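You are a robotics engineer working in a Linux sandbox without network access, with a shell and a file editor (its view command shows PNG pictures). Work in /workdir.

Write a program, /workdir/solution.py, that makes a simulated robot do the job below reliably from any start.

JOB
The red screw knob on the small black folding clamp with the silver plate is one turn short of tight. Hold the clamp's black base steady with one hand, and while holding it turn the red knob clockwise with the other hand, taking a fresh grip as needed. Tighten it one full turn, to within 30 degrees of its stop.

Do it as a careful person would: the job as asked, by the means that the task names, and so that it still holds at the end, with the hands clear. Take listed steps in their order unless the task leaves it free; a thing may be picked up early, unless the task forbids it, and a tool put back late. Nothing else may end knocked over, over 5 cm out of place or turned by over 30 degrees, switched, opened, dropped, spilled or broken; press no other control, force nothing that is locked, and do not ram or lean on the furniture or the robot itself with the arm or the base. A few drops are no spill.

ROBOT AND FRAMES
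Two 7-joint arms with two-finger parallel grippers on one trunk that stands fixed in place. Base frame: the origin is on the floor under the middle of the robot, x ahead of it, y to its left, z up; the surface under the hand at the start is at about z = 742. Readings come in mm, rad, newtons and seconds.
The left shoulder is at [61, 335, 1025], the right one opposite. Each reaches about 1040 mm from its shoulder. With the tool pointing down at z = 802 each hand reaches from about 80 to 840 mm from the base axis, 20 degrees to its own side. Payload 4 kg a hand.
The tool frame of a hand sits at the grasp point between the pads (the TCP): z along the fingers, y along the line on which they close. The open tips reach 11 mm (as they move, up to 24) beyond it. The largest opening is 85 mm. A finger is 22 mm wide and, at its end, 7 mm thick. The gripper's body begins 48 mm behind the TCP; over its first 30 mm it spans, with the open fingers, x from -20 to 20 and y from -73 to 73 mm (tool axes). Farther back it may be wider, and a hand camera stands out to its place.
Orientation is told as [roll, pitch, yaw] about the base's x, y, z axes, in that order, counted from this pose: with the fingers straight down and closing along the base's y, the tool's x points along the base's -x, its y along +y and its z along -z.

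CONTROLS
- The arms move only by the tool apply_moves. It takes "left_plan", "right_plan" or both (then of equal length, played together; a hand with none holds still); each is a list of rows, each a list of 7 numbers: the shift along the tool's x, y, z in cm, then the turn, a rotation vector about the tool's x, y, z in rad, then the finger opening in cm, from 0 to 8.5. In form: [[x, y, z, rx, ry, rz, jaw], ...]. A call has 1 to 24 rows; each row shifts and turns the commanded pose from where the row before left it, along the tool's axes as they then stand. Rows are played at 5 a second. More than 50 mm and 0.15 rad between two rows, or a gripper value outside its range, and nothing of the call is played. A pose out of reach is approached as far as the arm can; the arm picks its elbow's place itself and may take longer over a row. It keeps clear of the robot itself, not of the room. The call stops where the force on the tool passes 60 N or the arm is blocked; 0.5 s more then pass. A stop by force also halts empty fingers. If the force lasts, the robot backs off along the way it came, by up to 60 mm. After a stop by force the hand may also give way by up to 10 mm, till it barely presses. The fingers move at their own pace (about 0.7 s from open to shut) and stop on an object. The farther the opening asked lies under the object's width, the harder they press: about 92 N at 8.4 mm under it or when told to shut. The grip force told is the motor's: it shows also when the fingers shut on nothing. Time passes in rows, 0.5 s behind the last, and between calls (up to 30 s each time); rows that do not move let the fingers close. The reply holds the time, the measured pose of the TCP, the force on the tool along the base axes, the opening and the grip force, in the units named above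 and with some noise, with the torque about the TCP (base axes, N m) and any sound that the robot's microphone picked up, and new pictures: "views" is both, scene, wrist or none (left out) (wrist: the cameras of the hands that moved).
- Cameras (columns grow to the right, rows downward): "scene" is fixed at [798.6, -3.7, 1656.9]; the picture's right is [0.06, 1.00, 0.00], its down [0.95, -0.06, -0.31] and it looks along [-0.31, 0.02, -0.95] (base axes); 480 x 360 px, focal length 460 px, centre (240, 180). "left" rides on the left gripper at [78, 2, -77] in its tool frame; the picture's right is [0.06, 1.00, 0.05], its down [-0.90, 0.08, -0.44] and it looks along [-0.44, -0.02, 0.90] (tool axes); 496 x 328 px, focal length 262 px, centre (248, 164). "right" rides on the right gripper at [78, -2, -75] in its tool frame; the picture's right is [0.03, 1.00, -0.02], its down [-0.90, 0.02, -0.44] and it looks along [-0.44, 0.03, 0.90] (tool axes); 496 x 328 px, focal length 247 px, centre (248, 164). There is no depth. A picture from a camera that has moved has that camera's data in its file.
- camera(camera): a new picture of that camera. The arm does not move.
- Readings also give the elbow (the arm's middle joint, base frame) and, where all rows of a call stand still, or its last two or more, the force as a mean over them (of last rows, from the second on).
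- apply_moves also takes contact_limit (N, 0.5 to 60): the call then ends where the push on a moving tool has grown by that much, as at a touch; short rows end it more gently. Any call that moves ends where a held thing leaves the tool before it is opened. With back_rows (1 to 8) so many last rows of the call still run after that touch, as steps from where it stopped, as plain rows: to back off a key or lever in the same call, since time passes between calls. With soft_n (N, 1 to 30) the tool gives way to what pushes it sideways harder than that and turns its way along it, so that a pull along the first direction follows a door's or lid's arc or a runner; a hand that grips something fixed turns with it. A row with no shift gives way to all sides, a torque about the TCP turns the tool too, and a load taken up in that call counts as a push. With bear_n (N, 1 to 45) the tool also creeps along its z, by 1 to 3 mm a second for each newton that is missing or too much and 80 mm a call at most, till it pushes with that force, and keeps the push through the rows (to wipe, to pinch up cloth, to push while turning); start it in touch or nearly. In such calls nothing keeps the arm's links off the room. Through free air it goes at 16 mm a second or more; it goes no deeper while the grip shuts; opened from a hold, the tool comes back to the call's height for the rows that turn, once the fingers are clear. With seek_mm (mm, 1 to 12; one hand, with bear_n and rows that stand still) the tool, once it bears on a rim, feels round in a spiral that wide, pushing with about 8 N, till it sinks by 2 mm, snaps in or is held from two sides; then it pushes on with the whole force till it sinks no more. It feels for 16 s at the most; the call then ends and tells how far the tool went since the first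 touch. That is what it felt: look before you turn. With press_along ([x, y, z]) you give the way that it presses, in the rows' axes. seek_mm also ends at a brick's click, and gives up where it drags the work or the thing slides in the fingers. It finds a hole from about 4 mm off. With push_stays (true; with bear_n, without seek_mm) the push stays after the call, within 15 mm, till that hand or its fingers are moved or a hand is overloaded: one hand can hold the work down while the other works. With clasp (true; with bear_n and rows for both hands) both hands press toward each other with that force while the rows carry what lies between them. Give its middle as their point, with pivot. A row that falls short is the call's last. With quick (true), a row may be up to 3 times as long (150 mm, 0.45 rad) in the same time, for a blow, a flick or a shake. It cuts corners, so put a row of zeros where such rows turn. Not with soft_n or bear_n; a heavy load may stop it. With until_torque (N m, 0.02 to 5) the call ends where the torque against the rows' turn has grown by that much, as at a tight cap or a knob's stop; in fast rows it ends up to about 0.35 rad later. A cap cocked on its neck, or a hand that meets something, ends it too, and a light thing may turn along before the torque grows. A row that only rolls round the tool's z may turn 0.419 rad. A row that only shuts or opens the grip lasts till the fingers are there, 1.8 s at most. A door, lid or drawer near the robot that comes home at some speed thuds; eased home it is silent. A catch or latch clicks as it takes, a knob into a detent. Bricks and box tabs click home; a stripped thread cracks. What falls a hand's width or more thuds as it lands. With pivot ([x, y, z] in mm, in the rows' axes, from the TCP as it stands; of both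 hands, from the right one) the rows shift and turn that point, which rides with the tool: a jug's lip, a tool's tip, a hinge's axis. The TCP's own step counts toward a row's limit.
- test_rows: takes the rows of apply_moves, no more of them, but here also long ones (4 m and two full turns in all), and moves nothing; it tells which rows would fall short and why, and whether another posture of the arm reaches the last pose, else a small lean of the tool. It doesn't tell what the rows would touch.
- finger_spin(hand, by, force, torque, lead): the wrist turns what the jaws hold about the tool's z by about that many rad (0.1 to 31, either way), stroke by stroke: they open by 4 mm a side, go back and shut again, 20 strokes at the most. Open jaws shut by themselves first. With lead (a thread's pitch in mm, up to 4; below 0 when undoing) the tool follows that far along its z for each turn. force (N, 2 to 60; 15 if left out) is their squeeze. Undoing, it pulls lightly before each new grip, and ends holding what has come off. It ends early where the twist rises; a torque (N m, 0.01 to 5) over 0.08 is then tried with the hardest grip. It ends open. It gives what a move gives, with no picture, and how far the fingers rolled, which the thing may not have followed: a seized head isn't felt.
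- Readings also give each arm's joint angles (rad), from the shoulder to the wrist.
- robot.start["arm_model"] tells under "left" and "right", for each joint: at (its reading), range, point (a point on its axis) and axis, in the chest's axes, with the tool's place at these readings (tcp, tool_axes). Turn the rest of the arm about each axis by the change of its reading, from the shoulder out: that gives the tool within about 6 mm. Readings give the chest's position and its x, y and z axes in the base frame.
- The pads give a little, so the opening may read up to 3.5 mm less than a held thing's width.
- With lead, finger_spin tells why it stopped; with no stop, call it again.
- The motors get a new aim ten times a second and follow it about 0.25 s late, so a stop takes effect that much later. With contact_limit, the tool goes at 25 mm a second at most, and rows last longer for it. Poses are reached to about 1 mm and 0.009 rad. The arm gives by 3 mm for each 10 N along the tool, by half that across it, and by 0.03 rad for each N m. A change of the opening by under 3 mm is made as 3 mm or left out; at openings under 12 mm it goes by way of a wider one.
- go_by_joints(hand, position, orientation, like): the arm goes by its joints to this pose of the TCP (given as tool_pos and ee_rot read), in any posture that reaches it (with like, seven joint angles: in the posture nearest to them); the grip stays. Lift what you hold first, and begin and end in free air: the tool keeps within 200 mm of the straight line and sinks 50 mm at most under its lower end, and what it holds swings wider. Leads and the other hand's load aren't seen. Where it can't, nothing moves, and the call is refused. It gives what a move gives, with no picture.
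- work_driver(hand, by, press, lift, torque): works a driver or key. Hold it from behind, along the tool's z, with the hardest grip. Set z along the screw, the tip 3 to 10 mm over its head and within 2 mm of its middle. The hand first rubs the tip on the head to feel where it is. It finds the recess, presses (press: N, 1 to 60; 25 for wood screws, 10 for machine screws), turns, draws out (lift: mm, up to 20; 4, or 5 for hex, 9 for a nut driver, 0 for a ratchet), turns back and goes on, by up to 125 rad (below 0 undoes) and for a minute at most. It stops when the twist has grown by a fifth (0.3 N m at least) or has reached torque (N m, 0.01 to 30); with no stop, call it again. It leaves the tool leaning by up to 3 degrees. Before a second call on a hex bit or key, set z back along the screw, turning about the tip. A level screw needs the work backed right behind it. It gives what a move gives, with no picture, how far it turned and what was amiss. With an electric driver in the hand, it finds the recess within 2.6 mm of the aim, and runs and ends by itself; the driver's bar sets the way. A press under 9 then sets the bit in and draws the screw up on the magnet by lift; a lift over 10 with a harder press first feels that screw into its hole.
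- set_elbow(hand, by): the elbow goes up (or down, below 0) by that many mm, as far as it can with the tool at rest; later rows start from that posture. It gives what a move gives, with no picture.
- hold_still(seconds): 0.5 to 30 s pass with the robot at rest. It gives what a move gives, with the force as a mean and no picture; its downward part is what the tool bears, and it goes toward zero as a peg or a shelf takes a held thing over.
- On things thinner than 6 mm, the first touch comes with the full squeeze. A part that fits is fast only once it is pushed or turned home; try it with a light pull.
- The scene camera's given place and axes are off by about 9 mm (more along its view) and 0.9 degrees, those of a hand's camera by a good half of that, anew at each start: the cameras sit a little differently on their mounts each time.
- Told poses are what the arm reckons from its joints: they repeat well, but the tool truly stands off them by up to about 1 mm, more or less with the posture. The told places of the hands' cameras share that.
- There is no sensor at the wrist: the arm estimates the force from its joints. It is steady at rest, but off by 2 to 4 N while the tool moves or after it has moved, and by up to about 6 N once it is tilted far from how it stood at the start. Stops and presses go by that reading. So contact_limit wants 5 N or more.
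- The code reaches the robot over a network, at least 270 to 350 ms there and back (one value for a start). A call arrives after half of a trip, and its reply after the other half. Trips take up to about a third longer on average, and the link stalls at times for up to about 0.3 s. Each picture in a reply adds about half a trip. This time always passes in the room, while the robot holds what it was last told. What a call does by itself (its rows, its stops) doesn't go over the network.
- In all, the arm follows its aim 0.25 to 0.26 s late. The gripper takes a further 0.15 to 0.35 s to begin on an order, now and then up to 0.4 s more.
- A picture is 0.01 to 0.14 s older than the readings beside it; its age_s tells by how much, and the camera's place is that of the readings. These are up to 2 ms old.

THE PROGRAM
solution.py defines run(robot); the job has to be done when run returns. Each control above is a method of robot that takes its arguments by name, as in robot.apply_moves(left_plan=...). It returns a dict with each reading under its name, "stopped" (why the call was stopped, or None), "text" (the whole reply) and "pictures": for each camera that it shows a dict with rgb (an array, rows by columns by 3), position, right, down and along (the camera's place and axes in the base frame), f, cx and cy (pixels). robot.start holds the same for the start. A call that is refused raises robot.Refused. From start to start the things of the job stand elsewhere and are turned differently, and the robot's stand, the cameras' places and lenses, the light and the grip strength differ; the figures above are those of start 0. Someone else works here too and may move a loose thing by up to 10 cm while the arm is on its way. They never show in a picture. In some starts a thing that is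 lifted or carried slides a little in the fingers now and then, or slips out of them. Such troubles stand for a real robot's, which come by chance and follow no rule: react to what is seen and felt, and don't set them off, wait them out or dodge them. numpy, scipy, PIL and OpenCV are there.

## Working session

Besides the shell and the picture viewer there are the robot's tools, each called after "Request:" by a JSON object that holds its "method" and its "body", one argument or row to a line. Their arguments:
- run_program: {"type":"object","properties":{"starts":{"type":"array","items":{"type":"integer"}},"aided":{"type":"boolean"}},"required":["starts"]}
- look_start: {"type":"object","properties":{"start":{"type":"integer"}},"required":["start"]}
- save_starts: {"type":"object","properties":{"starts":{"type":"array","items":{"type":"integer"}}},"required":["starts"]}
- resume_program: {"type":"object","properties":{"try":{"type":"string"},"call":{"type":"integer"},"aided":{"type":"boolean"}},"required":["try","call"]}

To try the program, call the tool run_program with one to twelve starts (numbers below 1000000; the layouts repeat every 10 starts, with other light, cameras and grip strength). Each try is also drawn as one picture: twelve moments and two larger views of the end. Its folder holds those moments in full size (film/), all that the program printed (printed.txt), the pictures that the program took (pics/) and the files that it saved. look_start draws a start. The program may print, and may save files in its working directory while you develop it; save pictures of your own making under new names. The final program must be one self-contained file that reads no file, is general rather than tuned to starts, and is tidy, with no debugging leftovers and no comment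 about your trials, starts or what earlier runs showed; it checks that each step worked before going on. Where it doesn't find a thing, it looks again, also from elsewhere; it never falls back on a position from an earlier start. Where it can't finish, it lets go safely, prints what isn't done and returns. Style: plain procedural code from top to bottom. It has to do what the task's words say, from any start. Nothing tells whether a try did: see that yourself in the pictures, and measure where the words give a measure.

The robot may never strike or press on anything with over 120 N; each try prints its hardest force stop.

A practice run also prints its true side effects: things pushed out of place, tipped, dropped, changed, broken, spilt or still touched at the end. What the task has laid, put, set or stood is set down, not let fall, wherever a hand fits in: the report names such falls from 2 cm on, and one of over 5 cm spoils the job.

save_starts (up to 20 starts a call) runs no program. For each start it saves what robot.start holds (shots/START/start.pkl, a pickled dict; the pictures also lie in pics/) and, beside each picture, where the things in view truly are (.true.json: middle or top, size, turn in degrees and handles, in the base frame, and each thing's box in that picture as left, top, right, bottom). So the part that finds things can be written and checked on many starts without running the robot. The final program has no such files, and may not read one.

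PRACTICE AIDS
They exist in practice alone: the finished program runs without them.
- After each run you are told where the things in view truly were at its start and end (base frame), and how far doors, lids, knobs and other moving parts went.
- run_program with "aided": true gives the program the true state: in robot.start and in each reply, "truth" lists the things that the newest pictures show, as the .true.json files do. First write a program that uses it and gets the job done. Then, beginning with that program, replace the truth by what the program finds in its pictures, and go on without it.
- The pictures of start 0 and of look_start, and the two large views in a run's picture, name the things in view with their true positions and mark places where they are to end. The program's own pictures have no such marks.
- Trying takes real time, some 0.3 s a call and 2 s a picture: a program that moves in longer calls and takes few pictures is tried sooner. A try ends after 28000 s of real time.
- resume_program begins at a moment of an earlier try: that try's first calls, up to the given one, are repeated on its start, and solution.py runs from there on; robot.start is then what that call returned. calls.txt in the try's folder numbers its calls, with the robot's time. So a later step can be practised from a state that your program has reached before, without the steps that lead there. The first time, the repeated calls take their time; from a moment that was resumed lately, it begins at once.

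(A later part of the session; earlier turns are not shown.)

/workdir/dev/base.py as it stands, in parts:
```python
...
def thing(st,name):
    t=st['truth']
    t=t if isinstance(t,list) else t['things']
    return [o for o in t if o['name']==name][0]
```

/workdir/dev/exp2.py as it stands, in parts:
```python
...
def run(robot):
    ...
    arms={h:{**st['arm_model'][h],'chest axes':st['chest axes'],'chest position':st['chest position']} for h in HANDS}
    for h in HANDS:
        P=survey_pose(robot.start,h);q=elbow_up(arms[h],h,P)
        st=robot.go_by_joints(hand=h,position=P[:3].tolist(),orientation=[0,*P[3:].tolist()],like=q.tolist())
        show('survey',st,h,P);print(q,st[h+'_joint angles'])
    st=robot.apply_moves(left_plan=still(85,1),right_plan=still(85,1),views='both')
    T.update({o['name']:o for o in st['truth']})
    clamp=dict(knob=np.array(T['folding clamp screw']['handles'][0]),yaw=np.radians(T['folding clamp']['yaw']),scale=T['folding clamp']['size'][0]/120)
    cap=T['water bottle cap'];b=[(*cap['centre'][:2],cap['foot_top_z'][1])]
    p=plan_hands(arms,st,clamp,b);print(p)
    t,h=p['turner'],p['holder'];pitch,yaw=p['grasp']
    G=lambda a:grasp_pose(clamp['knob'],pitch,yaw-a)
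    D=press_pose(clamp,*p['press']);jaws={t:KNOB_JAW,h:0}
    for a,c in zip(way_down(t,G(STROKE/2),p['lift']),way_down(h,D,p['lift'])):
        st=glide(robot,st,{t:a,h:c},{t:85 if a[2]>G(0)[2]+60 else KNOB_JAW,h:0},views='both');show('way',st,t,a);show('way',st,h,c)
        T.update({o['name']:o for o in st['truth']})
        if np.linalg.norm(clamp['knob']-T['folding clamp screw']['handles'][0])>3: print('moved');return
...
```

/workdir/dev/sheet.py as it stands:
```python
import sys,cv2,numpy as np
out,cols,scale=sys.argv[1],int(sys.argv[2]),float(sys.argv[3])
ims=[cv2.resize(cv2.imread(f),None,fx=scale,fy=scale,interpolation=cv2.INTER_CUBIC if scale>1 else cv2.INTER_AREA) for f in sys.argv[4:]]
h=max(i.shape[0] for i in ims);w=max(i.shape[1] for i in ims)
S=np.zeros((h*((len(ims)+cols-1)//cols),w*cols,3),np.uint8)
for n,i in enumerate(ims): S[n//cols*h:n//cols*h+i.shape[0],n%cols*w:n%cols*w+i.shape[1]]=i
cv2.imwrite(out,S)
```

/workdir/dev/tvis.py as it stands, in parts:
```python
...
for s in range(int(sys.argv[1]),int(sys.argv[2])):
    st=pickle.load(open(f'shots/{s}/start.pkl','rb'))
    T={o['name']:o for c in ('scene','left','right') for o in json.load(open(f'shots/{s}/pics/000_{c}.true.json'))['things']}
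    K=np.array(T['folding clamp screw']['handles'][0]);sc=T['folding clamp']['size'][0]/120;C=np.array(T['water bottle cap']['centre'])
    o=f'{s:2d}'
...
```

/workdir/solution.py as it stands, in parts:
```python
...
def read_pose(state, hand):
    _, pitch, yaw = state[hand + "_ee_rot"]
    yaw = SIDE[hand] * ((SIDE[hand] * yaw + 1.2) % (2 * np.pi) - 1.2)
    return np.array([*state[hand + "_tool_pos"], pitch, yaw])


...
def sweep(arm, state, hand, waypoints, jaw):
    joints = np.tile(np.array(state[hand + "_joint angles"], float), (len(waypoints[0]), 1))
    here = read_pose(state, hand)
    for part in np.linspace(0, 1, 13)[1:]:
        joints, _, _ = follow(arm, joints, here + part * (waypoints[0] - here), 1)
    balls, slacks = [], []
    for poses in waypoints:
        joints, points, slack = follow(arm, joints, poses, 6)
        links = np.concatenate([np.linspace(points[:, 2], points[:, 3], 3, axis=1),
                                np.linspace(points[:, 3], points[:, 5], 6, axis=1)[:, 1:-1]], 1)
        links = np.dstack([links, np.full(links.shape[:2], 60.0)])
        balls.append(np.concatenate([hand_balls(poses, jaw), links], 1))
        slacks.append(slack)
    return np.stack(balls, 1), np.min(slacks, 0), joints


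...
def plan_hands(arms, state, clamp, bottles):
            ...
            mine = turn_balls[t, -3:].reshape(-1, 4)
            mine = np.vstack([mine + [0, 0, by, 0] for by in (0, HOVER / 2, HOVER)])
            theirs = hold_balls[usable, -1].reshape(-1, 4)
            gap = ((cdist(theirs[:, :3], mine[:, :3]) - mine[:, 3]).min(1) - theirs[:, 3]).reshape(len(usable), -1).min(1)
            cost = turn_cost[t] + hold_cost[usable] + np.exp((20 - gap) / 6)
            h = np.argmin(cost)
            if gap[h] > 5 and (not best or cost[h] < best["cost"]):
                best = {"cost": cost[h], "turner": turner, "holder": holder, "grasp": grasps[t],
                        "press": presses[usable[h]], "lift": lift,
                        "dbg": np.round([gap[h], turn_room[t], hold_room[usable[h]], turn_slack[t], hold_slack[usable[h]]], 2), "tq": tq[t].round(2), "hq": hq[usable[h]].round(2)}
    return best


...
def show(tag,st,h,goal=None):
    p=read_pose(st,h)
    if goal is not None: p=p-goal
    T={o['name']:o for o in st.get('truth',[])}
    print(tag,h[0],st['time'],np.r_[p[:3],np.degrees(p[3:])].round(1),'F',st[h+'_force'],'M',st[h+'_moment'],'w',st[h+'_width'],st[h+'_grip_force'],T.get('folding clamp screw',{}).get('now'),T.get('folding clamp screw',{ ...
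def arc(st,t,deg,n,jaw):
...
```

```bash
cd /workdir; cat > dev/main.py <<'EOF'
"""Hold the folding clamp's base down with one hand and tighten its red knob with the other.

Lengths are in mm and angles in rad. A pose is [x, y, z, roll, pitch, yaw, finger opening].
A step that does not work out raises RuntimeError; the hands then withdraw and look again.
"""
import cv2
import numpy as np
from scipy.spatial.distance import cdist
from scipy.spatial.transform import Rotation

HANDS = ("left", "right")
SIDE = {"left": 1.0, "right": -1.0}
UP = np.array([0.0, 0.0, 1.0])
FINGERS_DOWN = np.diag([-1.0, 1.0, -1.0])
FINGER_TIP = 24.0
FINGER_HALF_WIDTH = 11.0
GRASP_AHEAD = 15.0

# Proportions of the things; their common scale is measured in the pictures.
KNOB_WIDTH, KNOB_HEIGHT = 29.5, 11.0
KNOB_OVER_BASE, KNOB_OVER_TABLE = 24.0, 36.0
KNOB_TO_BARE_BASE = 46.0
CAP_WIDTH, CAP_HEIGHT, CAP_OVER_TABLE = 32.0, 16.0, 152.0
BOTTLE_RADIUS = 32.0

HOVER = 45.0
STROKE = np.radians(30)
OPEN_JAW = 48.0
HOLD_FORCE = 18.0
GRIP_FORCE = 28.0
STOP_TORQUE = 0.2
LEAST_TURN, MOST_TURN = np.radians(335), np.radians(600)
VIEW_SHIFTS = ((0, 0), (20, 0), (50, -60), (50, 60), (-30, 0), (90, -120), (90, 120))


# Poses

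def spin(angle):
    return Rotation.from_rotvec(np.multiply.outer(angle, UP)).as_matrix()


def wrapped(angle):
    return (angle + np.pi) % (2 * np.pi) - np.pi


def tool_axes(poses):
    return Rotation.from_euler("xyz", poses[..., 3:6]).as_matrix() @ FINGERS_DOWN


def read_pose(state, hand):
    return np.r_[state[hand + "_tool_pos"], state[hand + "_ee_rot"], state[hand + "_width"]]


def raised(poses, by):
    return poses + np.array([0, 0, by, 0, 0, 0, 0])


def pose_at(point, offset, pitch, yaw, jaw):
    """The pose that brings a spot of the tool, given by its offset from the TCP, to a point."""
    pose = np.array([0, 0, 0, 0, pitch, yaw, jaw], float)
    pose[:3] = point - tool_axes(pose) @ offset
    return pose


def grasp_pose(clamp, grasp, turn=0.0, jaw=OPEN_JAW):
    """Pads on both sides of the knob, swung clockwise about its axis by turn."""
    pitch, yaw = grasp
    return pose_at(clamp["knob"], [0, 0, GRASP_AHEAD], pitch, yaw - turn, jaw)


def press_pose(clamp, press):
    """Both shut fingertips on the bare half of the base."""
    along, pitch, yaw = press
    spot = clamp["knob"] + clamp["scale"] * spin(clamp["yaw"]) @ [along, -KNOB_TO_BARE_BASE, -KNOB_OVER_BASE]
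    return pose_at(spot, [-FINGER_HALF_WIDTH * np.sign(pitch), 0, FINGER_TIP], pitch, yaw, 0)


def way_down(poses, lift):
    """Three poses that lead from above everything on the table to just over the work."""
    top = raised(poses, lift)
    top[..., :2] -= 150 * tool_axes(poses)[..., :2, 2]
    return list(np.linspace(top, raised(poses, HOVER), 3))


# The robot's shape and reach

def hand_balls(poses):
    """For each pose, balls [x, y, z, radius] that cover fingers, gripper, camera and wrist."""
    half = poses[0, 6] / 2
    balls = []
    for x, y, z, radius in ((0, half + 3, 12, 14), (0, half + 5, -6, 15), (0, half + 15, -26, 20),
                            (0, half / 2 + 31, -48, 25), (0, 44, -72, 27), (55, 25, -165, 32)):
        balls += [[x, y, z, radius], [x, -y, z, radius]]
    balls += [[0, 0, -70, 34], [0, 0, -100, 42], [0, 0, -135, 48], [0, 0, -180, 50], [0, 0, -225, 54],
              [0, 0, -270, 66], [0, 0, -310, 72], [-42, 0, -97, 30], [78, 0, -77, 24], [55, 0, -100, 22]]
    balls = np.tile(np.array(balls, float), (len(poses), 1, 1))
    balls[..., :3] = balls[..., :3] @ tool_axes(poses).transpose(0, 2, 1) + poses[:, None, :3]
    return balls


def arm_frames(start, hand, joints):
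    """Joint places, joint axes, TCP and tool axes for many sets of joint angles at once."""
    arm = start["arm_model"][hand]
    turn = np.tile(np.array(start["chest axes"]).T, (len(joints), 1, 1))
    shift = np.tile(np.array(start["chest position"], float), (len(joints), 1))
    points, axes = [], []
    for j in range(7):
        points.append(turn @ arm["point"][j] + shift)
        axes.append(turn @ arm["axis"][j])
        step = Rotation.from_rotvec(axes[j] * (joints[:, j:j + 1] - arm["at"][j]))
        turn, shift = step.as_matrix() @ turn, step.apply(shift - points[j]) + points[j]
    return np.stack(points, 1), np.stack(axes, 1), turn @ arm["tcp"] + shift, turn @ np.array(arm["tool_axes"]).T


def solve_arm(start, hand, joints, poses, rounds):
    """Joint angles for the poses, the joints' places, and the slack to the nearest limit (-1: out of reach)."""
    low, high = np.array(start["arm_model"][hand]["range"]).T
    for _ in range(rounds):
        points, axes, tcp, tool = arm_frames(start, hand, joints)
        twist = Rotation.from_matrix(tool_axes(poses) @ tool.transpose(0, 2, 1)).as_rotvec()
        error = np.hstack([(poses[:, :3] - tcp) / 300, twist])
        effects = np.concatenate([np.cross(axes, tcp[:, None] - points) / 300, axes], 2)
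        step = effects @ np.linalg.solve(effects.transpose(0, 2, 1) @ effects + 0.002 * np.eye(6), error[..., None])
        joints = np.clip(joints + np.clip(step[..., 0], -0.4, 0.4), low, high)
    slack = np.minimum(joints - low, high - joints).min(1)
    return joints, points, np.where(np.linalg.norm(error, axis=1) < 0.01, slack, -1.0)


# Seeing

def ray(picture, pixel):
    way = (picture["along"] + (pixel[0] + 0.5 - picture["cx"]) / picture["f"] * picture["right"]
           + (pixel[1] + 0.5 - picture["cy"]) / picture["f"] * picture["down"])
    return way / np.linalg.norm(way)


def project(picture, points):
    """The points' pixels, and the pixels per mm at their depth."""
    local = (points - picture["position"]) @ np.array([picture["right"], picture["down"], picture["along"]]).T
    zoom = picture["f"] / np.maximum(local[..., 2:], 1.0)
    pixels = local[..., :2] * zoom + [picture["cx"] - 0.5, picture["cy"] - 0.5]
    return pixels.astype(np.float32), zoom[..., 0]


def at_height(sighting, height):
    return sighting["eye"] + sighting["ray"] * (height - sighting["eye"][2]) / sighting["ray"][2]


def log_colours(picture):
    return cv2.split(np.log(cv2.GaussianBlur(picture["rgb"].astype(np.float32), (0, 0), 0.8) + 15))


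def round_things(picture, tint, levels, width, height):
    """Tinted blobs shaped like a short upright cylinder, each with the range at which it has that size."""
    rim = spin(np.radians(np.arange(0, 360, 15)))[:, :, 0] * width / 2
    cylinder = np.vstack([rim + UP * height / 2, rim - UP * height / 2])
    found = []
    for level in levels:
        mask = cv2.morphologyEx((tint > level).astype(np.uint8), cv2.MORPH_OPEN, np.ones((3, 3), np.uint8))
        for outline in cv2.findContours(mask, cv2.RETR_EXTERNAL, cv2.CHAIN_APPROX_SIMPLE)[0]:
            hull = cv2.convexHull(outline).astype(np.float32)
            moments = cv2.moments(hull)
            area = moments["m00"]
            if area < 30 or cv2.contourArea(outline) < 0.8 * area:
                continue
            way = ray(picture, (moments["m10"] / area, moments["m01"] / area))
            distance = 300.0
            for _ in range(3):
                model = cv2.convexHull(project(picture, picture["position"] + distance * way + cylinder)[0])
                distance *= np.sqrt(cv2.contourArea(model) / area)
            likeness = cv2.intersectConvexConvex(model, hull)[0] / area
            if likeness > 0.86 and way[2] < -0.25:
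                found.append({"eye": picture["position"], "ray": way, "range": distance, "likeness": likeness})
    return sorted(found, key=lambda thing: -thing["likeness"])


def grey_without_hands(picture, state):
    grey = cv2.GaussianBlur(picture["rgb"][..., :2].astype(np.float32).mean(2), (0, 0), 0.7)
    for hand in HANDS:
        balls = hand_balls(read_pose(state, hand)[None])[0]
        balls = balls[(balls[:, :3] - picture["position"]) @ picture["along"] > 1.5 * balls[:, 3]]
        for pixel, zoom, radius in zip(*project(picture, balls[:, :3]), balls[:, 3]):
            cv2.circle(grey, (int(pixel[0]), int(pixel[1])), int(0.8 * zoom * radius), np.nan, -1)
    return grey


def clamp_scores(picture, grey, knob, yaws):
    """For each yaw, how well black base, silver plate and table explain the picture around a knob (0 to 1)."""
    base, plate, table = 0, 1, 2
    along, across = np.meshgrid(np.arange(-70, 71, 4.0), np.arange(-74, 31, 4.0))
    beside_knob = np.hypot(along, across) > 20
    along, across = along[beside_knob], across[beside_knob]
    part = np.where((abs(along) < 60) & (abs(across + 22) < 42), base, table)
    part[(abs(along) < 56) & (abs(across + 4) < 20)] = plate
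    points = np.c_[along, across, np.choose(part, [0, 4, -4]) - KNOB_OVER_BASE]
    pixels = project(picture, knob + points @ spin(yaws).transpose(0, 2, 1))[0]
    values = np.ma.masked_invalid(cv2.remap(grey, pixels, None, cv2.INTER_LINEAR, borderValue=np.nan))
    values = np.ma.minimum(values, 0.8 * values[:, part == table].mean())
    means = np.ma.stack([values[:, part == each].mean(1) for each in (base, plate, table)], 1)
    misfit = ((values - means[:, part]) ** 2).mean(1) / (values.var(1) + 4)
    base_is_dark = (means[:, base] < means[:, plate]) & (means[:, base] < 0.85 * means[:, table])
    return ((1 - misfit) * base_is_dark * (values.count(1) > len(part) / 3)).filled(0)


def sight_knobs(picture):
    red, green, blue = log_colours(picture)
    redness = red - green - 0.5 * np.maximum(green - blue, 0)
    return round_things(picture, redness, (0.2, 0.28, 0.38, 0.5, 0.7), KNOB_WIDTH, KNOB_HEIGHT)


def sight_clamp(picture, state):
    """The red knob that has the clamp around it, with the clamp's yaw; None if there is none."""
    grey = grey_without_hands(picture, state)
    best, best_score, tried = None, 0.3, []
    for knob in sight_knobs(picture):
        if any(np.linalg.norm(knob["ray"] - way) * knob["range"] < 5 for way in tried):
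            continue
        tried.append(knob["ray"])
        yaw, distance = 0.0, knob["range"]
        for turns, stretches in ((np.arange(0, 360, 5), np.linspace(0.8, 1.1, 6)),
                                 (np.linspace(-5, 5, 21), np.linspace(0.94, 1.06, 13))):
            yaws, distances = yaw + np.radians(turns), distance * stretches
            scores = np.array([clamp_scores(picture, grey, knob["eye"] + each * knob["ray"], yaws)
                               for each in distances])
            row, column = np.unravel_index(scores.argmax(), scores.shape)
            yaw, distance = yaws[column], distances[row]
        if scores.max() > best_score:
            best_score = scores.max()
            best = {**knob, "range": distance, "yaw": yaw, "score": best_score}
    return best


def locate_clamp(sightings):
    """Knob place, yaw and scale of the clamp, from sightings by at least two cameras."""
    if len(sightings) < 2:
        raise RuntimeError("the clamp was not seen by two cameras")
    weights = np.array([each["score"] ** 2 for each in sightings])
    sideways = [(np.eye(3) - np.outer(each["ray"], each["ray"])) / each["range"] ** 2 for each in sightings]
    knob = np.linalg.solve(sum(sideways), sum(flat @ each["eye"] for flat, each in zip(sideways, sightings)))
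    scale = np.average([np.linalg.norm(knob - each["eye"]) / each["range"] for each in sightings], weights=weights)
    heading = np.average([np.exp(1j * each["yaw"]) for each in sightings], weights=weights)
    miss = max(np.linalg.norm(at_height(each, knob[2]) - knob) / each["range"] for each in sightings)
    if miss > 0.06 or abs(heading) < 0.98 or not 0.8 < scale < 1.2:
        raise RuntimeError("the cameras disagree about the clamp")
    return {"knob": knob, "yaw": np.angle(heading), "scale": scale}


def locate_bottles(pictures, clamp):
    """[x, y, top] of the bottles on the table, found by their blue caps."""
    height = clamp["knob"][2] + (CAP_OVER_TABLE - KNOB_OVER_TABLE) * clamp["scale"]
    places, weights = np.zeros((0, 3)), np.zeros(0)
    for picture in pictures:
        red, _, blue = log_colours(picture)
        for cap in round_things(picture, blue - red, np.arange(-0.1, 0.7, 0.08), CAP_WIDTH, CAP_HEIGHT):
            place = at_height(cap, height)
            if 0.8 < cap["range"] * clamp["scale"] / np.linalg.norm(place - cap["eye"]) < 1.35:
                places = np.vstack([places, place])
                weights = np.append(weights, (cap["ray"][2] ** 2 / cap["range"]) ** 2)
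    bottles = []
    while len(places):
        near = max(cdist(places, places) < 35, key=np.sum)
        if near.sum() >= 3:
            bottles.append(np.average(places[near], 0, weights[near]) + UP * CAP_HEIGHT)
        places, weights = places[~near], weights[~near]
    return bottles


def take_picture(robot, camera):
    return robot.camera(camera=camera)["pictures"][camera]


# Planning

def room_gap(balls, clamp, bottles):
    """The least distance of each set of balls from the bottles and from low things on the table."""
    table = clamp["knob"][2] - KNOB_OVER_TABLE * clamp["scale"]
    beside_clamp = np.linalg.norm(balls[..., :2] - clamp["knob"][:2], axis=-1) > 60
    gap = np.where(beside_clamp, 3 * (balls[..., 2] - balls[..., 3] - table - 25), np.inf)
    gap[balls[..., 3] <= 20] = np.inf
    for x, y, top in bottles:
        flat = np.hypot(balls[..., 0] - x, balls[..., 1] - y)
        for radius, height in ((CAP_WIDTH / 2 + 2, top), (BOTTLE_RADIUS, top - 2 * CAP_HEIGHT)):
            away = np.hypot(np.maximum(flat - radius, 0), np.maximum(balls[..., 2] - height, 0))
            gap = np.minimum(gap, away - balls[..., 3])
    return gap.min(-1)


def ball_gap(sets, others):
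    """The least distance of each set of balls from some other balls."""
    balls, others = sets.reshape(-1, 4), others.reshape(-1, 4)
    gaps = (cdist(balls[:, :3], others[:, :3]) - others[:, 3]).min(1) - balls[:, 3]
    return gaps.reshape(len(sets), -1).min(1)


def rate_paths(start, state, hand, work, lift, clamp, bottles):
    """Follow many paths of one arm down to and through its work poses: a cost and the swept balls of each."""
    way = way_down(work[0], lift)
    joints = np.tile(state[hand + "_joint angles"], (len(work[0]), 1))
    swept, slacks = [], []
    for poses in list(np.linspace(read_pose(state, hand), way[0], 6)[1:-1]) + way + work:
        joints, points, slack = solve_arm(start, hand, joints, poses, 6)
        links = np.concatenate([np.linspace(points[:, 2], points[:, 3], 3, axis=1),
                                np.linspace(points[:, 3], points[:, 5], 6, axis=1)[:, 1:-1]], 1)
        swept.append(np.concatenate([hand_balls(poses), np.insert(links, 3, 60.0, axis=2)], 1))
        slacks.append(slack)
    swept, slack = np.stack(swept, 1), np.min(slacks, 0)
    room = room_gap(swept, clamp, bottles).min(1)
    cost = np.exp((45 - room) / 15) + np.exp((0.3 - slack) / 0.15) + work[0][:, 4] ** 2
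    return np.where((room > 12) & (slack > 0.05), cost, np.inf), swept


def plan_hands(start, state, clamp, bottles):
    """Choose which hand turns and how each leans: within reach and clear of the other hand and the bottles."""
    lift = max([clamp["knob"][2] + 130] + [top for _, _, top in bottles]) + 60 - clamp["knob"][2]
    yaws = np.radians(np.arange(0, 331, 10))
    plan, least = None, np.inf
    for turner, holder in (HANDS, HANDS[::-1]):
        grasps = [(pitch, SIDE[turner] * yaw + STROKE / 2)
                  for pitch in np.radians(np.arange(-20, 51, 10)) for yaw in yaws]
        presses = [(along, pitch, SIDE[holder] * yaw)
                   for along in (-42, 0, 42) for pitch in np.radians([-22, -10, 10, 22, 34, 45, 54]) for yaw in yaws]
        strokes = [np.array([grasp_pose(clamp, grasp, turn) for grasp in grasps]) for turn in (0, STROKE / 2, STROKE)]
        holds = [np.array([press_pose(clamp, press) for press in presses])]
        turn_cost, turn_swept = rate_paths(start, state, turner, strokes, lift, clamp, bottles)
        hold_cost, hold_swept = rate_paths(start, state, holder, holds, lift, clamp, bottles)
        for t in np.argsort(turn_cost):
            rivals = np.flatnonzero(turn_cost[t] + hold_cost < least)
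            if not len(rivals):
                break
            at_work = np.array([turn_swept[t, -3:] + [0, 0, by, 0] for by in (0, HOVER / 2, HOVER)])
            gaps = [ball_gap(hold_swept[rivals, -1], at_work), ball_gap(hold_swept[rivals, -2], at_work[-1])]
            gaps += [ball_gap(hold_swept[rivals, k], turn_swept[t, k]) for k in range(hold_swept.shape[1] - 2)]
            gap = np.min(gaps, 0)
            cost = np.where(gap > 4, turn_cost[t] + hold_cost[rivals] + np.exp((20 - gap) / 7), np.inf)
            if cost.min() < least:
                least = cost.min()
                plan = {"turner": turner, "holder": holder, "lift": lift,
                        "grasp": grasps[t], "press": presses[rivals[cost.argmin()]]}
    if plan is None:
        raise RuntimeError("there is no safe way for both hands to reach the clamp")
    return plan


# Moving

def pause_rows(jaw, count):
    return [[0, 0, 0, 0, 0, 0, float(jaw) / 10]] * count


def miss_of(state, hand, goal):
    """How far a hand stands from a pose, as a step of the pose."""
    miss = read_pose(state, hand) - goal
    return np.r_[miss[:3], wrapped(miss[3:6]), 0]


def glide(robot, aim, goals, step=25.0, turn_step=0.1, **options):
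    """Move hands from their commanded poses (aim, kept up to date here) toward goals; also tell if they arrived."""
    count = max(max(np.linalg.norm((goal - aim[hand])[:3]) / step, np.linalg.norm((goal - aim[hand])[3:6]) / turn_step)
                for hand, goal in goals.items())
    plans = {}
    for hand, goal in goals.items():
        poses = np.linspace(aim[hand], goal, int(count) + 2)
        to_tool = Rotation.from_matrix(tool_axes(poses[:-1])).inv()
        shifts = to_tool.apply(np.diff(poses[:, :3], axis=0))
        turns = (to_tool * Rotation.from_matrix(tool_axes(poses[1:]))).as_rotvec()
        plans[hand + "_plan"] = np.c_[shifts / 10, turns, np.full(len(turns), goal[6] / 10)].tolist()
    for first in range(0, int(count) + 1, 24):
        state = robot.apply_moves(**{name: rows[first:first + 24] for name, rows in plans.items()}, **options)
        if state["stopped"]:
            break
    arrived = True
    for hand, goal in goals.items():
        miss = miss_of(state, hand, goal)
        there = not state["stopped"] and np.linalg.norm(miss[:3]) < 6 and np.linalg.norm(miss[3:]) < 0.06
        aim[hand] = goal if there else goal + miss
        arrived = arrived and there
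    return state, arrived


def reach(robot, aim, goals, **options):
    state, arrived = glide(robot, aim, goals, **options)
    if not arrived:
        raise RuntimeError(f"a hand did not arrive ({state['stopped'] or 'it fell short'})")
    return state


def set_jaw(robot, aim, hand, jaw):
    aim[hand] = np.r_[aim[hand][:6], jaw]
    return robot.apply_moves(**{hand + "_plan": pause_rows(jaw, 3)})


# The steps of the job

def take_viewpoint(robot, aim, shift):
    """Bring both hands high over the near table edge, elbows up and cameras facing the work."""
    tools = np.array([robot.start[hand + "_tool_pos"] for hand in HANDS])
    refusal = None
    for hand in HANDS:
        pose = np.array([470 + shift[0], tools[:, 1].mean() / 2 + SIDE[hand] * 180 + shift[1], tools[:, 2].max(),
                         0, np.radians(45), SIDE[hand] * np.radians(125), 85])
        elbow_up = np.array([[0.0, 0.1, -0.1, 1.8, -0.6, 0.9, 1.0]])
        joints = solve_arm(robot.start, hand, elbow_up, pose[None], 20)[0][0]
        try:
            state = robot.go_by_joints(hand=hand, position=pose[:3].tolist(), orientation=pose[3:6].tolist(),
                                       like=joints.tolist())
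            aim[hand] = pose + miss_of(state, hand, pose)
        except robot.Refused as reason:
            refusal = reason
    if refusal:
        raise RuntimeError(f"a hand could not take its viewpoint ({refusal})")
    return state


def survey(robot, state):
    pictures = [take_picture(robot, camera) for camera in ("scene", *HANDS)]
    sightings = [sight_clamp(picture, state) for picture in pictures]
    clamp = locate_clamp([each for each in sightings if each])
    # The knob serves as a landmark that takes out most of each camera's mounting error.
    for picture, sighting in zip(pictures, sightings):
        if sighting:
            picture["position"] = picture["position"] + clamp["knob"] - at_height(sighting, clamp["knob"][2])
    return clamp, locate_bottles(pictures, clamp)


def look_again(robot, state, cameras, clamp, tolerance):
    """Where the first camera that sees the clamp has it now; it must not have gone farther than tolerance."""
    for camera in cameras:
        sighting = sight_clamp(take_picture(robot, camera), state)
        if sighting:
            knob = at_height(sighting, clamp["knob"][2])
            if np.linalg.norm(knob - clamp["knob"]) > tolerance or abs(wrapped(sighting["yaw"] - clamp["yaw"])) > 0.15:
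                raise RuntimeError("the clamp has moved")
            return {"knob": knob, "yaw": sighting["yaw"]}
    raise RuntimeError("the clamp is out of sight")


def approach(robot, aim, trail, plan, clamp):
    """Lower both hands in stages to just over the clamp, following it by eye."""
    turner, holder = plan["turner"], plan["holder"]
    planned = dict(clamp)
    for stage in range(3):
        work = {turner: grasp_pose(clamp, plan["grasp"]), holder: press_pose(clamp, plan["press"])}
        trail.append(dict(aim))
        state = reach(robot, aim, {hand: way_down(pose, plan["lift"])[stage] for hand, pose in work.items()})
        clamp.update(look_again(robot, state, (turner, holder, "scene"), planned, 25))


def see_knob(robot, hand, clamp):
    """Where a hand's camera has the knob from close by."""
    places = [at_height(knob, clamp["knob"][2]) for knob in sight_knobs(take_picture(robot, hand))]
    places = [place for place in places if np.linalg.norm(place - clamp["knob"]) < 20]
    if not places:
        raise RuntimeError("the knob is not under the hand")
    return np.mean(places[:3], 0)


def centre_on_knob(robot, aim, plan, clamp):
    """Swing the turning hand over the knob to tell the knob's place from its camera's offset; return the offset."""
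    seen = []
    for turn in (0, STROKE, 0):
        reach(robot, aim, {plan["turner"]: raised(grasp_pose(clamp, plan["grasp"], turn), HOVER)})
        seen.append(see_knob(robot, plan["turner"], clamp))
    unswung = (seen[0] + seen[2]) / 2
    offset = np.linalg.lstsq(np.eye(3) - spin(-STROKE), unswung - seen[1], rcond=1e-6)[0]
    if np.linalg.norm(seen[0] - seen[2]) > 3 or np.linalg.norm(offset) > 25:
        raise RuntimeError("the clamp is not at rest")
    clamp["knob"] = unswung - offset
    return offset


def hold_base(robot, aim, plan, clamp):
    """Set the shut fingertips on the black base and leave them pressing it down."""
    holder = plan["holder"]
    pose = press_pose(clamp, plan["press"])
    reach(robot, aim, {holder: raised(pose, 25)}, step=8)
    state, arrived = glide(robot, aim, {holder: raised(pose, -25)}, step=2.1, contact_limit=7)
    if arrived:
        raise RuntimeError("the holding hand felt no base")
    state = robot.apply_moves(**{holder + "_plan": pause_rows(0, 10)}, bear_n=HOLD_FORCE,
                              press_along=(-UP @ tool_axes(pose)).tolist(), push_stays=True)
    height_error = miss_of(state, holder, pose)[2] + 1.5
    if state[holder + "_force"][2] < HOLD_FORCE / 2 or abs(height_error) > 20:
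        raise RuntimeError("the holding hand does not bear on the base")
    clamp["knob"] = clamp["knob"] + UP * height_error


def grip_knob(robot, aim, hand, clamp, jaw):
    """Shut the fingers on the knob; return the opening that squeezes it firmly but not hard."""
    for _ in range(3):
        state = set_jaw(robot, aim, hand, jaw)
        force = state[hand + "_grip_force"]
        if force > GRIP_FORCE / 2 and abs(state[hand + "_width"] - KNOB_WIDTH * clamp["scale"]) < 4:
            return state, jaw + (force - GRIP_FORCE) / 12
        jaw -= 3
    raise RuntimeError("the fingers did not get hold of the knob")


def turn_stroke(robot, aim, plan, clamp):
    """Turn the gripped knob clockwise; return the angle gained and whether the knob kept resisting."""
    turner = plan["turner"]
    end = grasp_pose(clamp, plan["grasp"], STROKE, aim[turner][6])
    gained, resisted = 0.0, 0
    for _ in range(6):
        state, arrived = glide(robot, aim, {turner: end}, turn_step=0.045, until_torque=STOP_TORQUE)
        before, gained = gained, STROKE - miss_of(state, turner, end)[5]
        if not state["stopped"]:
            break
        if "torque" not in state["stopped"]:
            raise RuntimeError(f"the turning hand was stopped ({state['stopped']})")
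        resisted = resisted + 1 if gained - before < np.radians(5) else 1
        if resisted == 2:
            return gained, True
    return gained, False


def tighten(robot, aim, plan, clamp, offset, progress):
    """Turn the knob grip by grip until it has come to its stop."""
    turner, holder = plan["turner"], plan["holder"]
    clamp["knob"] = see_knob(robot, turner, clamp) - offset
    reach(robot, aim, {turner: raised(grasp_pose(clamp, plan["grasp"]), 25)}, step=8)
    jaw = KNOB_WIDTH * clamp["scale"] - 3.5
    early_stops = 0
    while progress["turned"] < MOST_TURN and early_stops < 3:
        reach(robot, aim, {turner: grasp_pose(clamp, plan["grasp"])}, step=5, contact_limit=12)
        knob = see_knob(robot, turner, clamp) - offset
        if np.linalg.norm(knob - clamp["knob"]) > 3.5:
            clamp["knob"] = knob
            reach(robot, aim, {turner: grasp_pose(clamp, plan["grasp"])}, step=5, contact_limit=12)
        state, jaw = grip_knob(robot, aim, turner, clamp, jaw)
        if state[holder + "_force"][2] < HOLD_FORCE / 2:
            raise RuntimeError("the hold on the base was lost")
        gained, resists = turn_stroke(robot, aim, plan, clamp)
        progress["turned"] += gained
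        set_jaw(robot, aim, turner, OPEN_JAW)
        if resists and progress["turned"] > LEAST_TURN:
            return
        early_stops = early_stops + 1 if resists else 0
    raise RuntimeError("the knob did not come to its stop after one turn")


def withdraw(robot, aim, trail, plan, clamp):
    """Let go of the knob, then of the base, and go back the way the hands came."""
    set_jaw(robot, aim, plan["turner"], OPEN_JAW)
    work = {plan["turner"]: grasp_pose(clamp, plan["grasp"]), plan["holder"]: press_pose(clamp, plan["press"])}
    for hand, pose in work.items():
        for _ in range(2):
            rise = pose[2] + HOVER - aim[hand][2]
            if rise > 5:
                glide(robot, aim, {hand: raised(aim[hand], rise)}, step=8)
    for goals in reversed(trail):
        glide(robot, aim, goals)


def run(robot):
    aim, progress = {}, {"turned": 0.0}
    for shift in VIEW_SHIFTS:
        trail, trouble = [], None
        try:
            state = take_viewpoint(robot, aim, shift)
            clamp, bottles = survey(robot, state)
            plan = plan_hands(robot.start, state, clamp, bottles)
            approach(robot, aim, trail, plan, clamp)
            offset = centre_on_knob(robot, aim, plan, clamp)
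            hold_base(robot, aim, plan, clamp)
            tighten(robot, aim, plan, clamp, offset, progress)
        except (RuntimeError, robot.Refused) as reason:
            trouble = reason
            print(f"Backing off: {trouble}.")
        if trail:
            withdraw(robot, aim, trail, plan, clamp)
        if trouble is None:
            print(f"Done: the knob came to its stop after {np.degrees(progress['turned']):.0f} degrees.")
            return
    print(f"Not done: the knob is not tight, it was turned by {np.degrees(progress['turned']):.0f} degrees; {trouble}.")
EOF
cat > dev/log.py <<'EOF'


# ---- development logging ----
import pickle as _pk
np.set_printoptions(suppress=True,linewidth=220,precision=2)
_LOG=[];_S={};_PICS=[]
def _L(*a): _LOG.append(' '.join(str(x) for x in a))
def _truth(): return {o['name']:o for o in _S.get('truth',[])}
class _Proxy:
    def __init__(s,r): s._r=r; s.start=r.start; s.Refused=r.Refused; _S.update(r.start)
    def __getattr__(s,n):
        def f(**k):
            st=getattr(s._r,n)(**k); _S.update(st); T=_truth()
            if n=='camera':
                _PICS.append(dict(cam=k['camera'],pic=dict(st['pictures'][k['camera']]),fn=_S.get('fn'),state={a:b for a,b in _S.items() if a not in('pictures','text')})); return st
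            for h in HANDS:
                if h+'_plan' in k or k.get('hand')==h:
                    p=read_pose(st,h);kn=T.get('folding clamp screw',{})
                    _L('  ',st['time'],h[0],np.r_[p[:3],np.degrees(p[3:6])].round(1),'F',st[h+'_force'],'Mz',st[h+'_moment'][2],'w',st[h+'_width'],st[h+'_grip_force'],kn.get('now',''),kn.get('handles',''),T.get('folding clamp',{}).get('yaw',''),(st['stopped'] or '')[:60],[l for l in st['text'].split('\n') if 'sound' in l or 'heard' in l or 'short' in l] or '')
            return st
        return f
def _wrap(n):
    g=globals()[n]
    def f(*a,**k):
        _S['fn']=n
        try: r=g(*a,**k)
        except Exception as e: _L(n,'RAISED',e); raise
        if n=='plan_hands': _L(n,r['turner'],np.degrees(r['grasp']).round(),r['press'][0],np.degrees(r['press'][1:]).round())
        elif n in('hold_base','centre_on_knob'): _L(n,r,a[3])
        elif n=='turn_stroke': _L(n,round(np.degrees(r[0]),1),r[1],'holdF',_S[a[2]['holder']+'_force'])
        else: _L(n,r)
        return r
    globals()[n]=f
for _n in 'survey plan_hands look_again see_knob centre_on_knob hold_base turn_stroke tighten'.split(): _wrap(_n)
_run=run
def run(robot):
    try: _run(_Proxy(robot))
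    finally:
        open('log.txt','w').write('\n'.join(_LOG).replace('np.float64','').replace('array','')+'\n'); _pk.dump(_PICS,open('pics.pkl','wb'))
EOF
cat dev/main.py dev/log.py > solution.py
cat > dev/mc.py <<'EOF'
src=open('dev/main.py').read().replace('"lift": lift,','"lift": lift, "cost": least, "gap": gap[cost.argmin()], "room": (room_gap(turn_swept[t],clamp,bottles).min(), room_gap(hold_swept[rivals[cost.argmin()]],clamp,bottles).min()),')
exec(src)
import pickle,json,time,sys
np.set_printoptions(suppress=True,linewidth=200)
def load(s):
    st=pickle.load(open(f'shots/{s}/start.pkl','rb'))
    T={o['name']:o for c in ('scene','left','right') for o in json.load(open(f'shots/{s}/pics/000_{c}.true.json'))['things']}
    clamp=dict(knob=np.array(T['folding clamp screw']['handles'][0]),yaw=np.radians(T['folding clamp']['yaw']),scale=T['folding clamp']['size'][0]/120)
    cap=T['water bottle cap'];b=[np.array([*cap['centre'][:2],cap['foot_top_z'][1]+8])]
    class R:
        start=st;Refused=KeyError;state=dict(st)
        def go_by_joints(s,hand,position,orientation,like):
            s.state.update({hand+'_tool_pos':position,hand+'_ee_rot':orientation,hand+'_joint angles':like});return s.state
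    return st,take_viewpoint(R(),{},(0,0)),clamp,b
def tryplan(st,state,clamp,b):
    try: return plan_hands(st,state,clamp,b)
    except RuntimeError: return None
def fmt(p): return p and f"{p['cost']:.1f} {p['turner']} {np.degrees(p['grasp']).round()} {p['press'][0]} {np.degrees(p['press'][1:]).round()} gap {p['gap']:.0f} room {np.round(p['room'])}"
if len(sys.argv)<2:
    for s in range(10):
        a=load(s);t=time.time();p=tryplan(*a);print(s,round(time.time()-t,1),fmt(p))
else:
    rng=np.random.default_rng(int(sys.argv[2]));n=0;bad=0;costs=[]
    while n<int(sys.argv[3]):
        s=rng.integers(10);st,state,clamp,b=load(s)
        if sys.argv[1]=='yaw':
            c=clamp['knob']-spin(clamp['yaw'])@[0,22,0];clamp['yaw']=rng.uniform(-np.pi,np.pi);clamp['knob']=c+spin(clamp['yaw'])@[0,22,0]+np.r_[rng.normal(0,10,2),0]
        else:
            clamp['knob']=clamp['knob']+spin(rng.uniform(0,6.283))@[rng.uniform(40,100),0,0];clamp['yaw']+=rng.normal(0,0.1)
        l=spin(-clamp['yaw'])@(b[0]-clamp['knob'])/clamp['scale']+[0,22,0]
        d=np.hypot(max(abs(l[0])-60,0),max(abs(l[1])-42,0))-29
        if d<5: continue
        n+=1;p=tryplan(st,state,clamp,b)
        if not p: bad+=1;print(s,clamp['knob'].round(),round(np.degrees(clamp['yaw'])),'bottle',(b[0]-clamp['knob']).round(),'gap',round(d))
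        else: costs.append(p['cost'])
    print(sys.argv[1],'fail',bad,'of',n,np.percentile(costs,[50,75,90,97]).round(1))
EOF
python3 dev/mc.py; (OMP_NUM_THREADS=1 python3 dev/mc.py yaw 0 100 > /tmp/a.txt & OMP_NUM_THREADS=1 python3 dev/mc.py move 0 100 > /tmp/b.txt; wait); cat /tmp/a.txt /tmp/b.txt
```

```text
0 1.3 6.4 left [-20. 295.] -42 [  45. -100.] gap 13 room [35. 61.]
1 2.0 4.1 left [ 50. 125.] 42 [ 34. -90.] gap 22 room [68. 46.]
2 2.4 5.8 right [  30. -105.] -42 [ 45. 130.] gap 13 room [37. 64.]
3 2.1 5.3 right [ 40. -95.] -42 [ 45. 150.] gap 17 room [126.  35.]
4 5.4 4.2 left [40. 95.] -42 [  45. -170.] gap 18 room [116.  55.]
5 1.5 3.1 left [ 50. 125.] 42 [  34. -100.] gap 22 room [71. 50.]
6 1.9 6.7 right [ -20. -265.] 42 [45. 90.] gap 11 room [39. 60.]
7 0.8 9.0 left [ 50. 115.] -42 [  34. -110.] gap 21 room [16. 66.]
8 2.2 4.2 left [-20. 305.] 42 [  45. -110.] gap 19 room [64. 64.]
9 1.1 2.9 right [  40. -105.] -42 [ 45. 110.] gap 19 room [99. 64.]
7 [ 696. -112.  815.] 104 bottle [-113.    5.  137.] gap 56
yaw fail 1 of 100 [ 4.8  6.7 10.  14. ]
6 [638. -99. 740.] 123 bottle [-79. -41. 121.] gap 46
6 [ 643. -103.  740.] 122 bottle [-84. -37. 121.] gap 49
0 [634. -22. 777.] 66 bottle [-56.  36. 130.] gap 18
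6 [ 663. -123.  740.] 117 bottle [-104.  -17.  121.] gap 59
6 [ 647. -128.  740.] 121 bottle [-88. -12. 121.] gap 39
move fail 5 of 100 [ 3.5  5.4  7.7 13. ]
```

Request:
{"method": "run_program", "body": {
  "starts": [0,7,9],
  "aided": true
}}

```text
start 0: the program ran to its end; ended at 191 s after 98 calls; force stops 0; side effects: none; picture: runs/009_start0/film.png
truly, at the start (base frame, mm): folding clamp middle [741.0, -25.0, 756.0], turned 72.0 degrees; folding clamp screw middle [721.0, -18.0, 775.0], turned to 720.0 degrees (shut 0.0, open 1080.0); water bottle cap middle [578.0, 14.0, 891.0], turned 67.0 degrees; water bottle middle [578.0, 14.0, 819.0], turned 67.0 degrees; micro drill chuck middle [739.0, -159.0, 753.0], turned to 0.0 degrees (shut 0.0, open 360.0)
truly, at the end (base frame, mm): folding clamp middle [743.0, -24.0, 756.0], turned 70.0 degrees; folding clamp screw middle [723.0, -16.0, 775.0], turned to 1079.0 degrees (shut 0.0, open 1080.0); water bottle cap middle [578.0, 14.0, 891.0], turned 67.0 degrees; water bottle middle [578.0, 14.0, 819.0], turned 67.0 degrees
truly, parts that move: folding clamp screw turns from 0 (shut) to 1080 (open) degrees: 720 at the start, 720 to 1079 on the way, 1079 at the end; micro drill chuck turns from 0 (shut) to 360 (open) degrees: 0 at the start, 0 to 0 on the way, 0 at the end; folding clamp plate slides from 0 (shut) to 3 (open) mm: 1.9 at the start, 1.9 to 2.9 on the way, 2.9 at the end; micro drill switch slides from 0 (shut) to 14 (open) mm: -0 at the start, -0 to -0 on the way, -0 at the end; curved tweezers leg turns from 0 (shut) to 3 (open) degrees: -0 at the start, -0 to -0 on the way, -0 at the end
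Done: the knob came to its stop after 363 degrees.

start 7: the program ran to its end; ended at 201 s after 104 calls; force stops 0; side effects: none; picture: runs/009_start7/film.png
truly, at the start (base frame, mm): folding clamp middle [728.0, -99.0, 793.0], turned 81.0 degrees; folding clamp screw middle [706.0, -96.0, 813.0], turned to 720.0 degrees (shut 0.0, open 1080.0); water bottle cap middle [583.0, -107.0, 936.0], turned 41.0 degrees; water bottle middle [583.0, -107.0, 859.0], turned 41.0 degrees
truly, at the end (base frame, mm): folding clamp middle [731.0, -99.0, 793.0], turned 77.0 degrees; folding clamp screw middle [708.0, -94.0, 813.0], turned to 1078.6 degrees (shut 0.0, open 1080.0); water bottle cap middle [583.0, -107.0, 936.0], turned 41.0 degrees; water bottle middle [583.0, -107.0, 859.0], turned 41.0 degrees; micro drill chuck middle [670.0, -244.0, 790.0], turned to -0.0 degrees (shut 0.0, open 360.0); pin vice middle [639.0, -307.0, 782.0], turned 38.0 degrees; micro drill switch middle [722.0, -224.0, 806.0], slid to -0.0 (shut 0.0, open 14.0)
truly, parts that move: folding clamp screw turns from 0 (shut) to 1080 (open) degrees: 720 at the start, 720 to 1078.7 on the way, 1078.6 at the end; micro drill chuck turns from 0 (shut) to 360 (open) degrees: -0 at the start, -0 to -0 on the way, -0 at the end; micro drill switch slides from 0 (shut) to 14 (open) mm: -0 at the start, -0 to -0 on the way, -0 at the end; folding clamp plate slides from 0 (shut) to 3 (open) mm: 2.1 at the start, 2.1 to 3.1 on the way, 3.1 at the end; curved tweezers leg turns from 0 (shut) to 3 (open) degrees: -0 at the start, -0 to -0 on the way, -0 at the end
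Done: the knob came to its stop after 365 degrees.

start 9: the program ran to its end; ended at 194 s after 99 calls; force stops 0; side effects: none; picture: runs/009_start9/film.png
truly, at the start (base frame, mm): folding clamp middle [774.0, -25.0, 819.0], turned -123.0 degrees; folding clamp screw middle [794.0, -37.0, 838.0], turned to 720.0 degrees (shut 0.0, open 1080.0); water bottle cap middle [583.0, 28.0, 964.0], turned 156.0 degrees; water bottle middle [583.0, 28.0, 886.0], turned 156.0 degrees
truly, at the end (base frame, mm): folding clamp middle [771.0, -24.0, 819.0], turned -127.0 degrees; folding clamp screw middle [790.0, -38.0, 838.0], turned to 1078.8 degrees (shut 0.0, open 1080.0); water bottle cap middle [583.0, 28.0, 964.0], turned 156.0 degrees; water bottle middle [583.0, 28.0, 886.0], turned 156.0 degrees; micro drill chuck middle [713.0, -172.0, 815.0], turned to -0.0 degrees (shut 0.0, open 360.0)
truly, parts that move: folding clamp screw turns from 0 (shut) to 1080 (open) degrees: 720 at the start, 719.3 to 1078.8 on the way, 1078.8 at the end; micro drill chuck turns from 0 (shut) to 360 (open) degrees: -0 at the start, -0 to -0 on the way, -0 at the end; micro drill switch slides from 0 (shut) to 15 (open) mm: 0 at the start, 0 to 0 on the way, 0 at the end; folding clamp plate slides from 0 (shut) to 3 (open) mm: 2.1 at the start, 2.1 to 3.1 on the way, 3.1 at the end; curved tweezers leg turns from 0 (shut) to 3 (open) degrees: -0 at the start, -0 to -0 on the way, -0 at the end
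Done: the knob came to its stop after 367 degrees.
```

```bash
cd /workdir
f=runs/009_start7/log.txt; (sed -n '1,4p;7p;10p;13,31p' $f; echo ...; tail -24 $f | head -18) | cut -c1-175
```

```text
   4.5 l [ 470.2  164.8 1164.3   -0.1   45.   124.9] F [-0.7, -0.4, -1.3] Mz -0.13 w 85.2 0.0 720.0 [[706.0, -96.0, 815.0]] 81.0  
   11.9 r [ 470.1 -195.  1164.8   -0.4   44.9 -125.5] F [-0.6, -0.8, -0.3] Mz -0.06 w 85.2 0.0 720.0 [[706.0, -96.0, 815.0]] 81.0  
survey ({'knob': ([715.58, -94.24, 802.91]), 'yaw': (1.4043006602310815), 'scale': (1.0474574401788637)}, [([ 586.82, -104.95,  940.42])])
plan_hands left [ 50. 115.] -42 [  34. -110.]
look_again {'knob': ([712.84, -93.26, 802.91]), 'yaw': (1.4224433403753785)}
look_again {'knob': ([712.97, -93.3 , 802.91]), 'yaw': (1.413716694115407)}
look_again {'knob': ([712.2 , -91.81, 802.91]), 'yaw': (1.413716694115407)}
   24.9 l [706.5 -81.8 857.2  -0.1  49.9 114.9] F [-1.0, -0.7, -2.2] Mz -0.29 w 48.4 0.0 720.0 [[706.0, -96.0, 815.0]] 81.0  
see_knob [712.27 -92.18 802.91]
   27.5 l [712.5 -80.3 857.    0.2  49.9  85.3] F [-1.9, 0.2, -0.6] Mz 0.04 w 48.4 0.1 720.0 [[706.0, -96.0, 815.0]] 81.0  
see_knob [712.91 -95.52 802.91]
   30.1 l [706.3 -81.2 857.    0.4  50.1 115.2] F [-1.9, 0.3, -1.5] Mz -0.15 w 48.4 0.1 720.0 [[706.0, -96.0, 815.0]] 81.0  
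see_knob [712.18 -92.37 802.91]
centre_on_knob [5.71 2.9  0.  ] {'knob': ([706.51, -95.18, 802.91]), 'yaw': (1.413716694115407), 'scale': (1.0474574401788637)}
   32.1 r [ 747.1 -150.   829.3    0.3   34.  -109.7] F [-0.4, -0.5, -1.0] Mz -0.06 w 0.0 26.3 720.0 [[706.0, -96.0, 815.0]] 81.0  
   35.3 r [ 747.8 -149.6  815.4    0.3   34.  -109.7] F [1.0, -1.2, 1.8] Mz 0.27 w 0.0 26.3 720.0 [[706.0, -96.0, 815.0]] 81.0 stopped in row 11 (right hand): the force on the
   38.2 r [ 749.6 -148.8  815.1    1.    34.6 -109.2] F [-2.9, -2.5, 18.2] Mz 0.21 w 0.0 26.1 720.0 [[708.0, -95.0, 815.0]] 81.0  
hold_base None {'knob': ([706.51, -95.18, 815.69]), 'yaw': (1.413716694115407), 'scale': (1.0474574401788637)}
see_knob [713.41 -90.31 815.69]
   40.0 l [701.  -82.5 849.9   0.2  50.1 114.9] F [-0.8, 0.4, -0.3] Mz -0.12 w 48.4 0.0 720.0 [[708.0, -95.0, 815.0]] 81.0  
   42.1 l [702.2 -82.9 825.    0.3  50.1 114.9] F [-1.8, -0.5, -1.2] Mz -0.12 w 48.4 0.1 720.0 [[708.0, -95.0, 815.0]] 81.0  
see_knob [712.86 -90.44 815.69]
   44.6 l [702.  -82.6 824.8   0.1  50.2 114.9] F [-0.6, -1.1, -0.5] Mz -0.14 w 30.8 17.2 720.1 [[708.0, -95.0, 815.0]] 81.0  
   47.3 l [706.4 -81.4 824.8   0.1  49.9  95.2] F [-0.1, 0.7, -0.7] Mz 0.1 w 30.8 17.8 740.0 [[707.0, -95.0, 815.0]] 81.0 stopped in row 9 (left hand): the torque grew by the 
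   48.9 l [708.9 -81.1 824.5   0.1  49.9  85.1] F [-3.3, 0.7, -1.8] Mz 0.23 w 30.8 17.9 750.1 [[707.0, -95.0, 815.0]] 81.0  
...
see_knob [712.9  -90.43 815.69]
   170.1 l [702.7 -82.3 824.9   0.   50.  114.7] F [-3.5, 1.9, -0.7] Mz -0.19 w 30.8 28.1 1048.8 [[708.0, -95.0, 815.0]] 82.0  
   173.3 l [708.5 -81.  825.    0.   49.8  89.4] F [-0.6, 0.7, -0.2] Mz 0.11 w 30.8 28.3 1074.3 [[708.0, -95.0, 815.0]] 82.0 stopped in row 11 (left hand): the torque grew by 
   174.6 l [709.5 -81.1 824.8   0.   49.8  85.2] F [0.2, 2.5, -0.9] Mz 0.09 w 30.8 28.5 1078.5 [[708.0, -95.0, 815.0]] 82.0  
turn_stroke 29.8 False holdF [-1.9, -1.4, 17.8]
   176.5 l [708.8 -81.9 825.3   0.   49.8  85.2] F [-2.7, 0.5, -0.6] Mz -0.09 w 48.0 0.1 1078.5 [[708.0, -95.0, 815.0]] 82.0  
   178.6 l [703.  -83.2 825.8   0.   49.9 115.2] F [-1.3, -0.7, -1.5] Mz -0.12 w 48.0 0.1 1078.5 [[708.0, -95.0, 815.0]] 82.0  
see_knob [713.02 -90.5  815.69]
   181.6 l [702.7 -83.  825.8  -0.1  49.8 115.1] F [0.5, -0.8, -0.1] Mz -0.04 w 30.8 28.3 1078.6 [[708.0, -95.0, 815.0]] 82.0  
   183.0 l [706.  -81.2 825.8  -0.2  49.9 111.7] F [1.4, -0.4, -1.5] Mz -0.04 w 30.8 28.6 1078.5 [[711.0, -94.0, 815.0]] 79.0 stopped in row 3 (left hand): the torque grew by 
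   184.3 l [707.3 -80.2 826.   -0.2  49.8 109.8] F [0.6, -0.5, -0.8] Mz 0.04 w 30.8 27.9 1078.7 [[712.0, -93.0, 815.0]] 78.0 stopped in row 3 (left hand): the torque grew by t
turn_stroke 5.2 True holdF [-1.2, -2.2, 17.5]
   186.2 l [706.6 -81.1 825.9  -0.2  49.9 109.8] F [-2.3, 1.0, -0.9] Mz 0.02 w 48.4 0.1 1078.6 [[712.0, -93.0, 815.0]] 78.0  
tighten None
   187.7 l [706.6 -81.  825.8  -0.2  49.8 109.8] F [-2.3, 0.8, -0.9] Mz 0.03 w 48.4 0.1 1078.6 [[712.0, -93.0, 815.0]] 78.0  
   189.8 l [706.2 -80.4 869.8  -0.2  49.8 109.8] F [-2.5, 0.9, -1.2] Mz -0.23 w 48.4 0.1 1078.6 [[712.0, -93.0, 815.0]] 78.0  
   191.8 r [ 746.7 -149.6  845.     0.6   34.  -109.6] F [1.8, -2.0, -1.0] Mz -0.01 w 0.0 26.2 1078.6 [[708.0, -94.0, 815.0]] 77.0  
   193.3 r [ 747.6 -149.9  861.6    0.6   34.  -109.6] F [0.2, -2.2, -1.9] Mz 0.09 w 0.0 26.1 1078.6 [[708.0, -94.0, 815.0]] 77.0  
```

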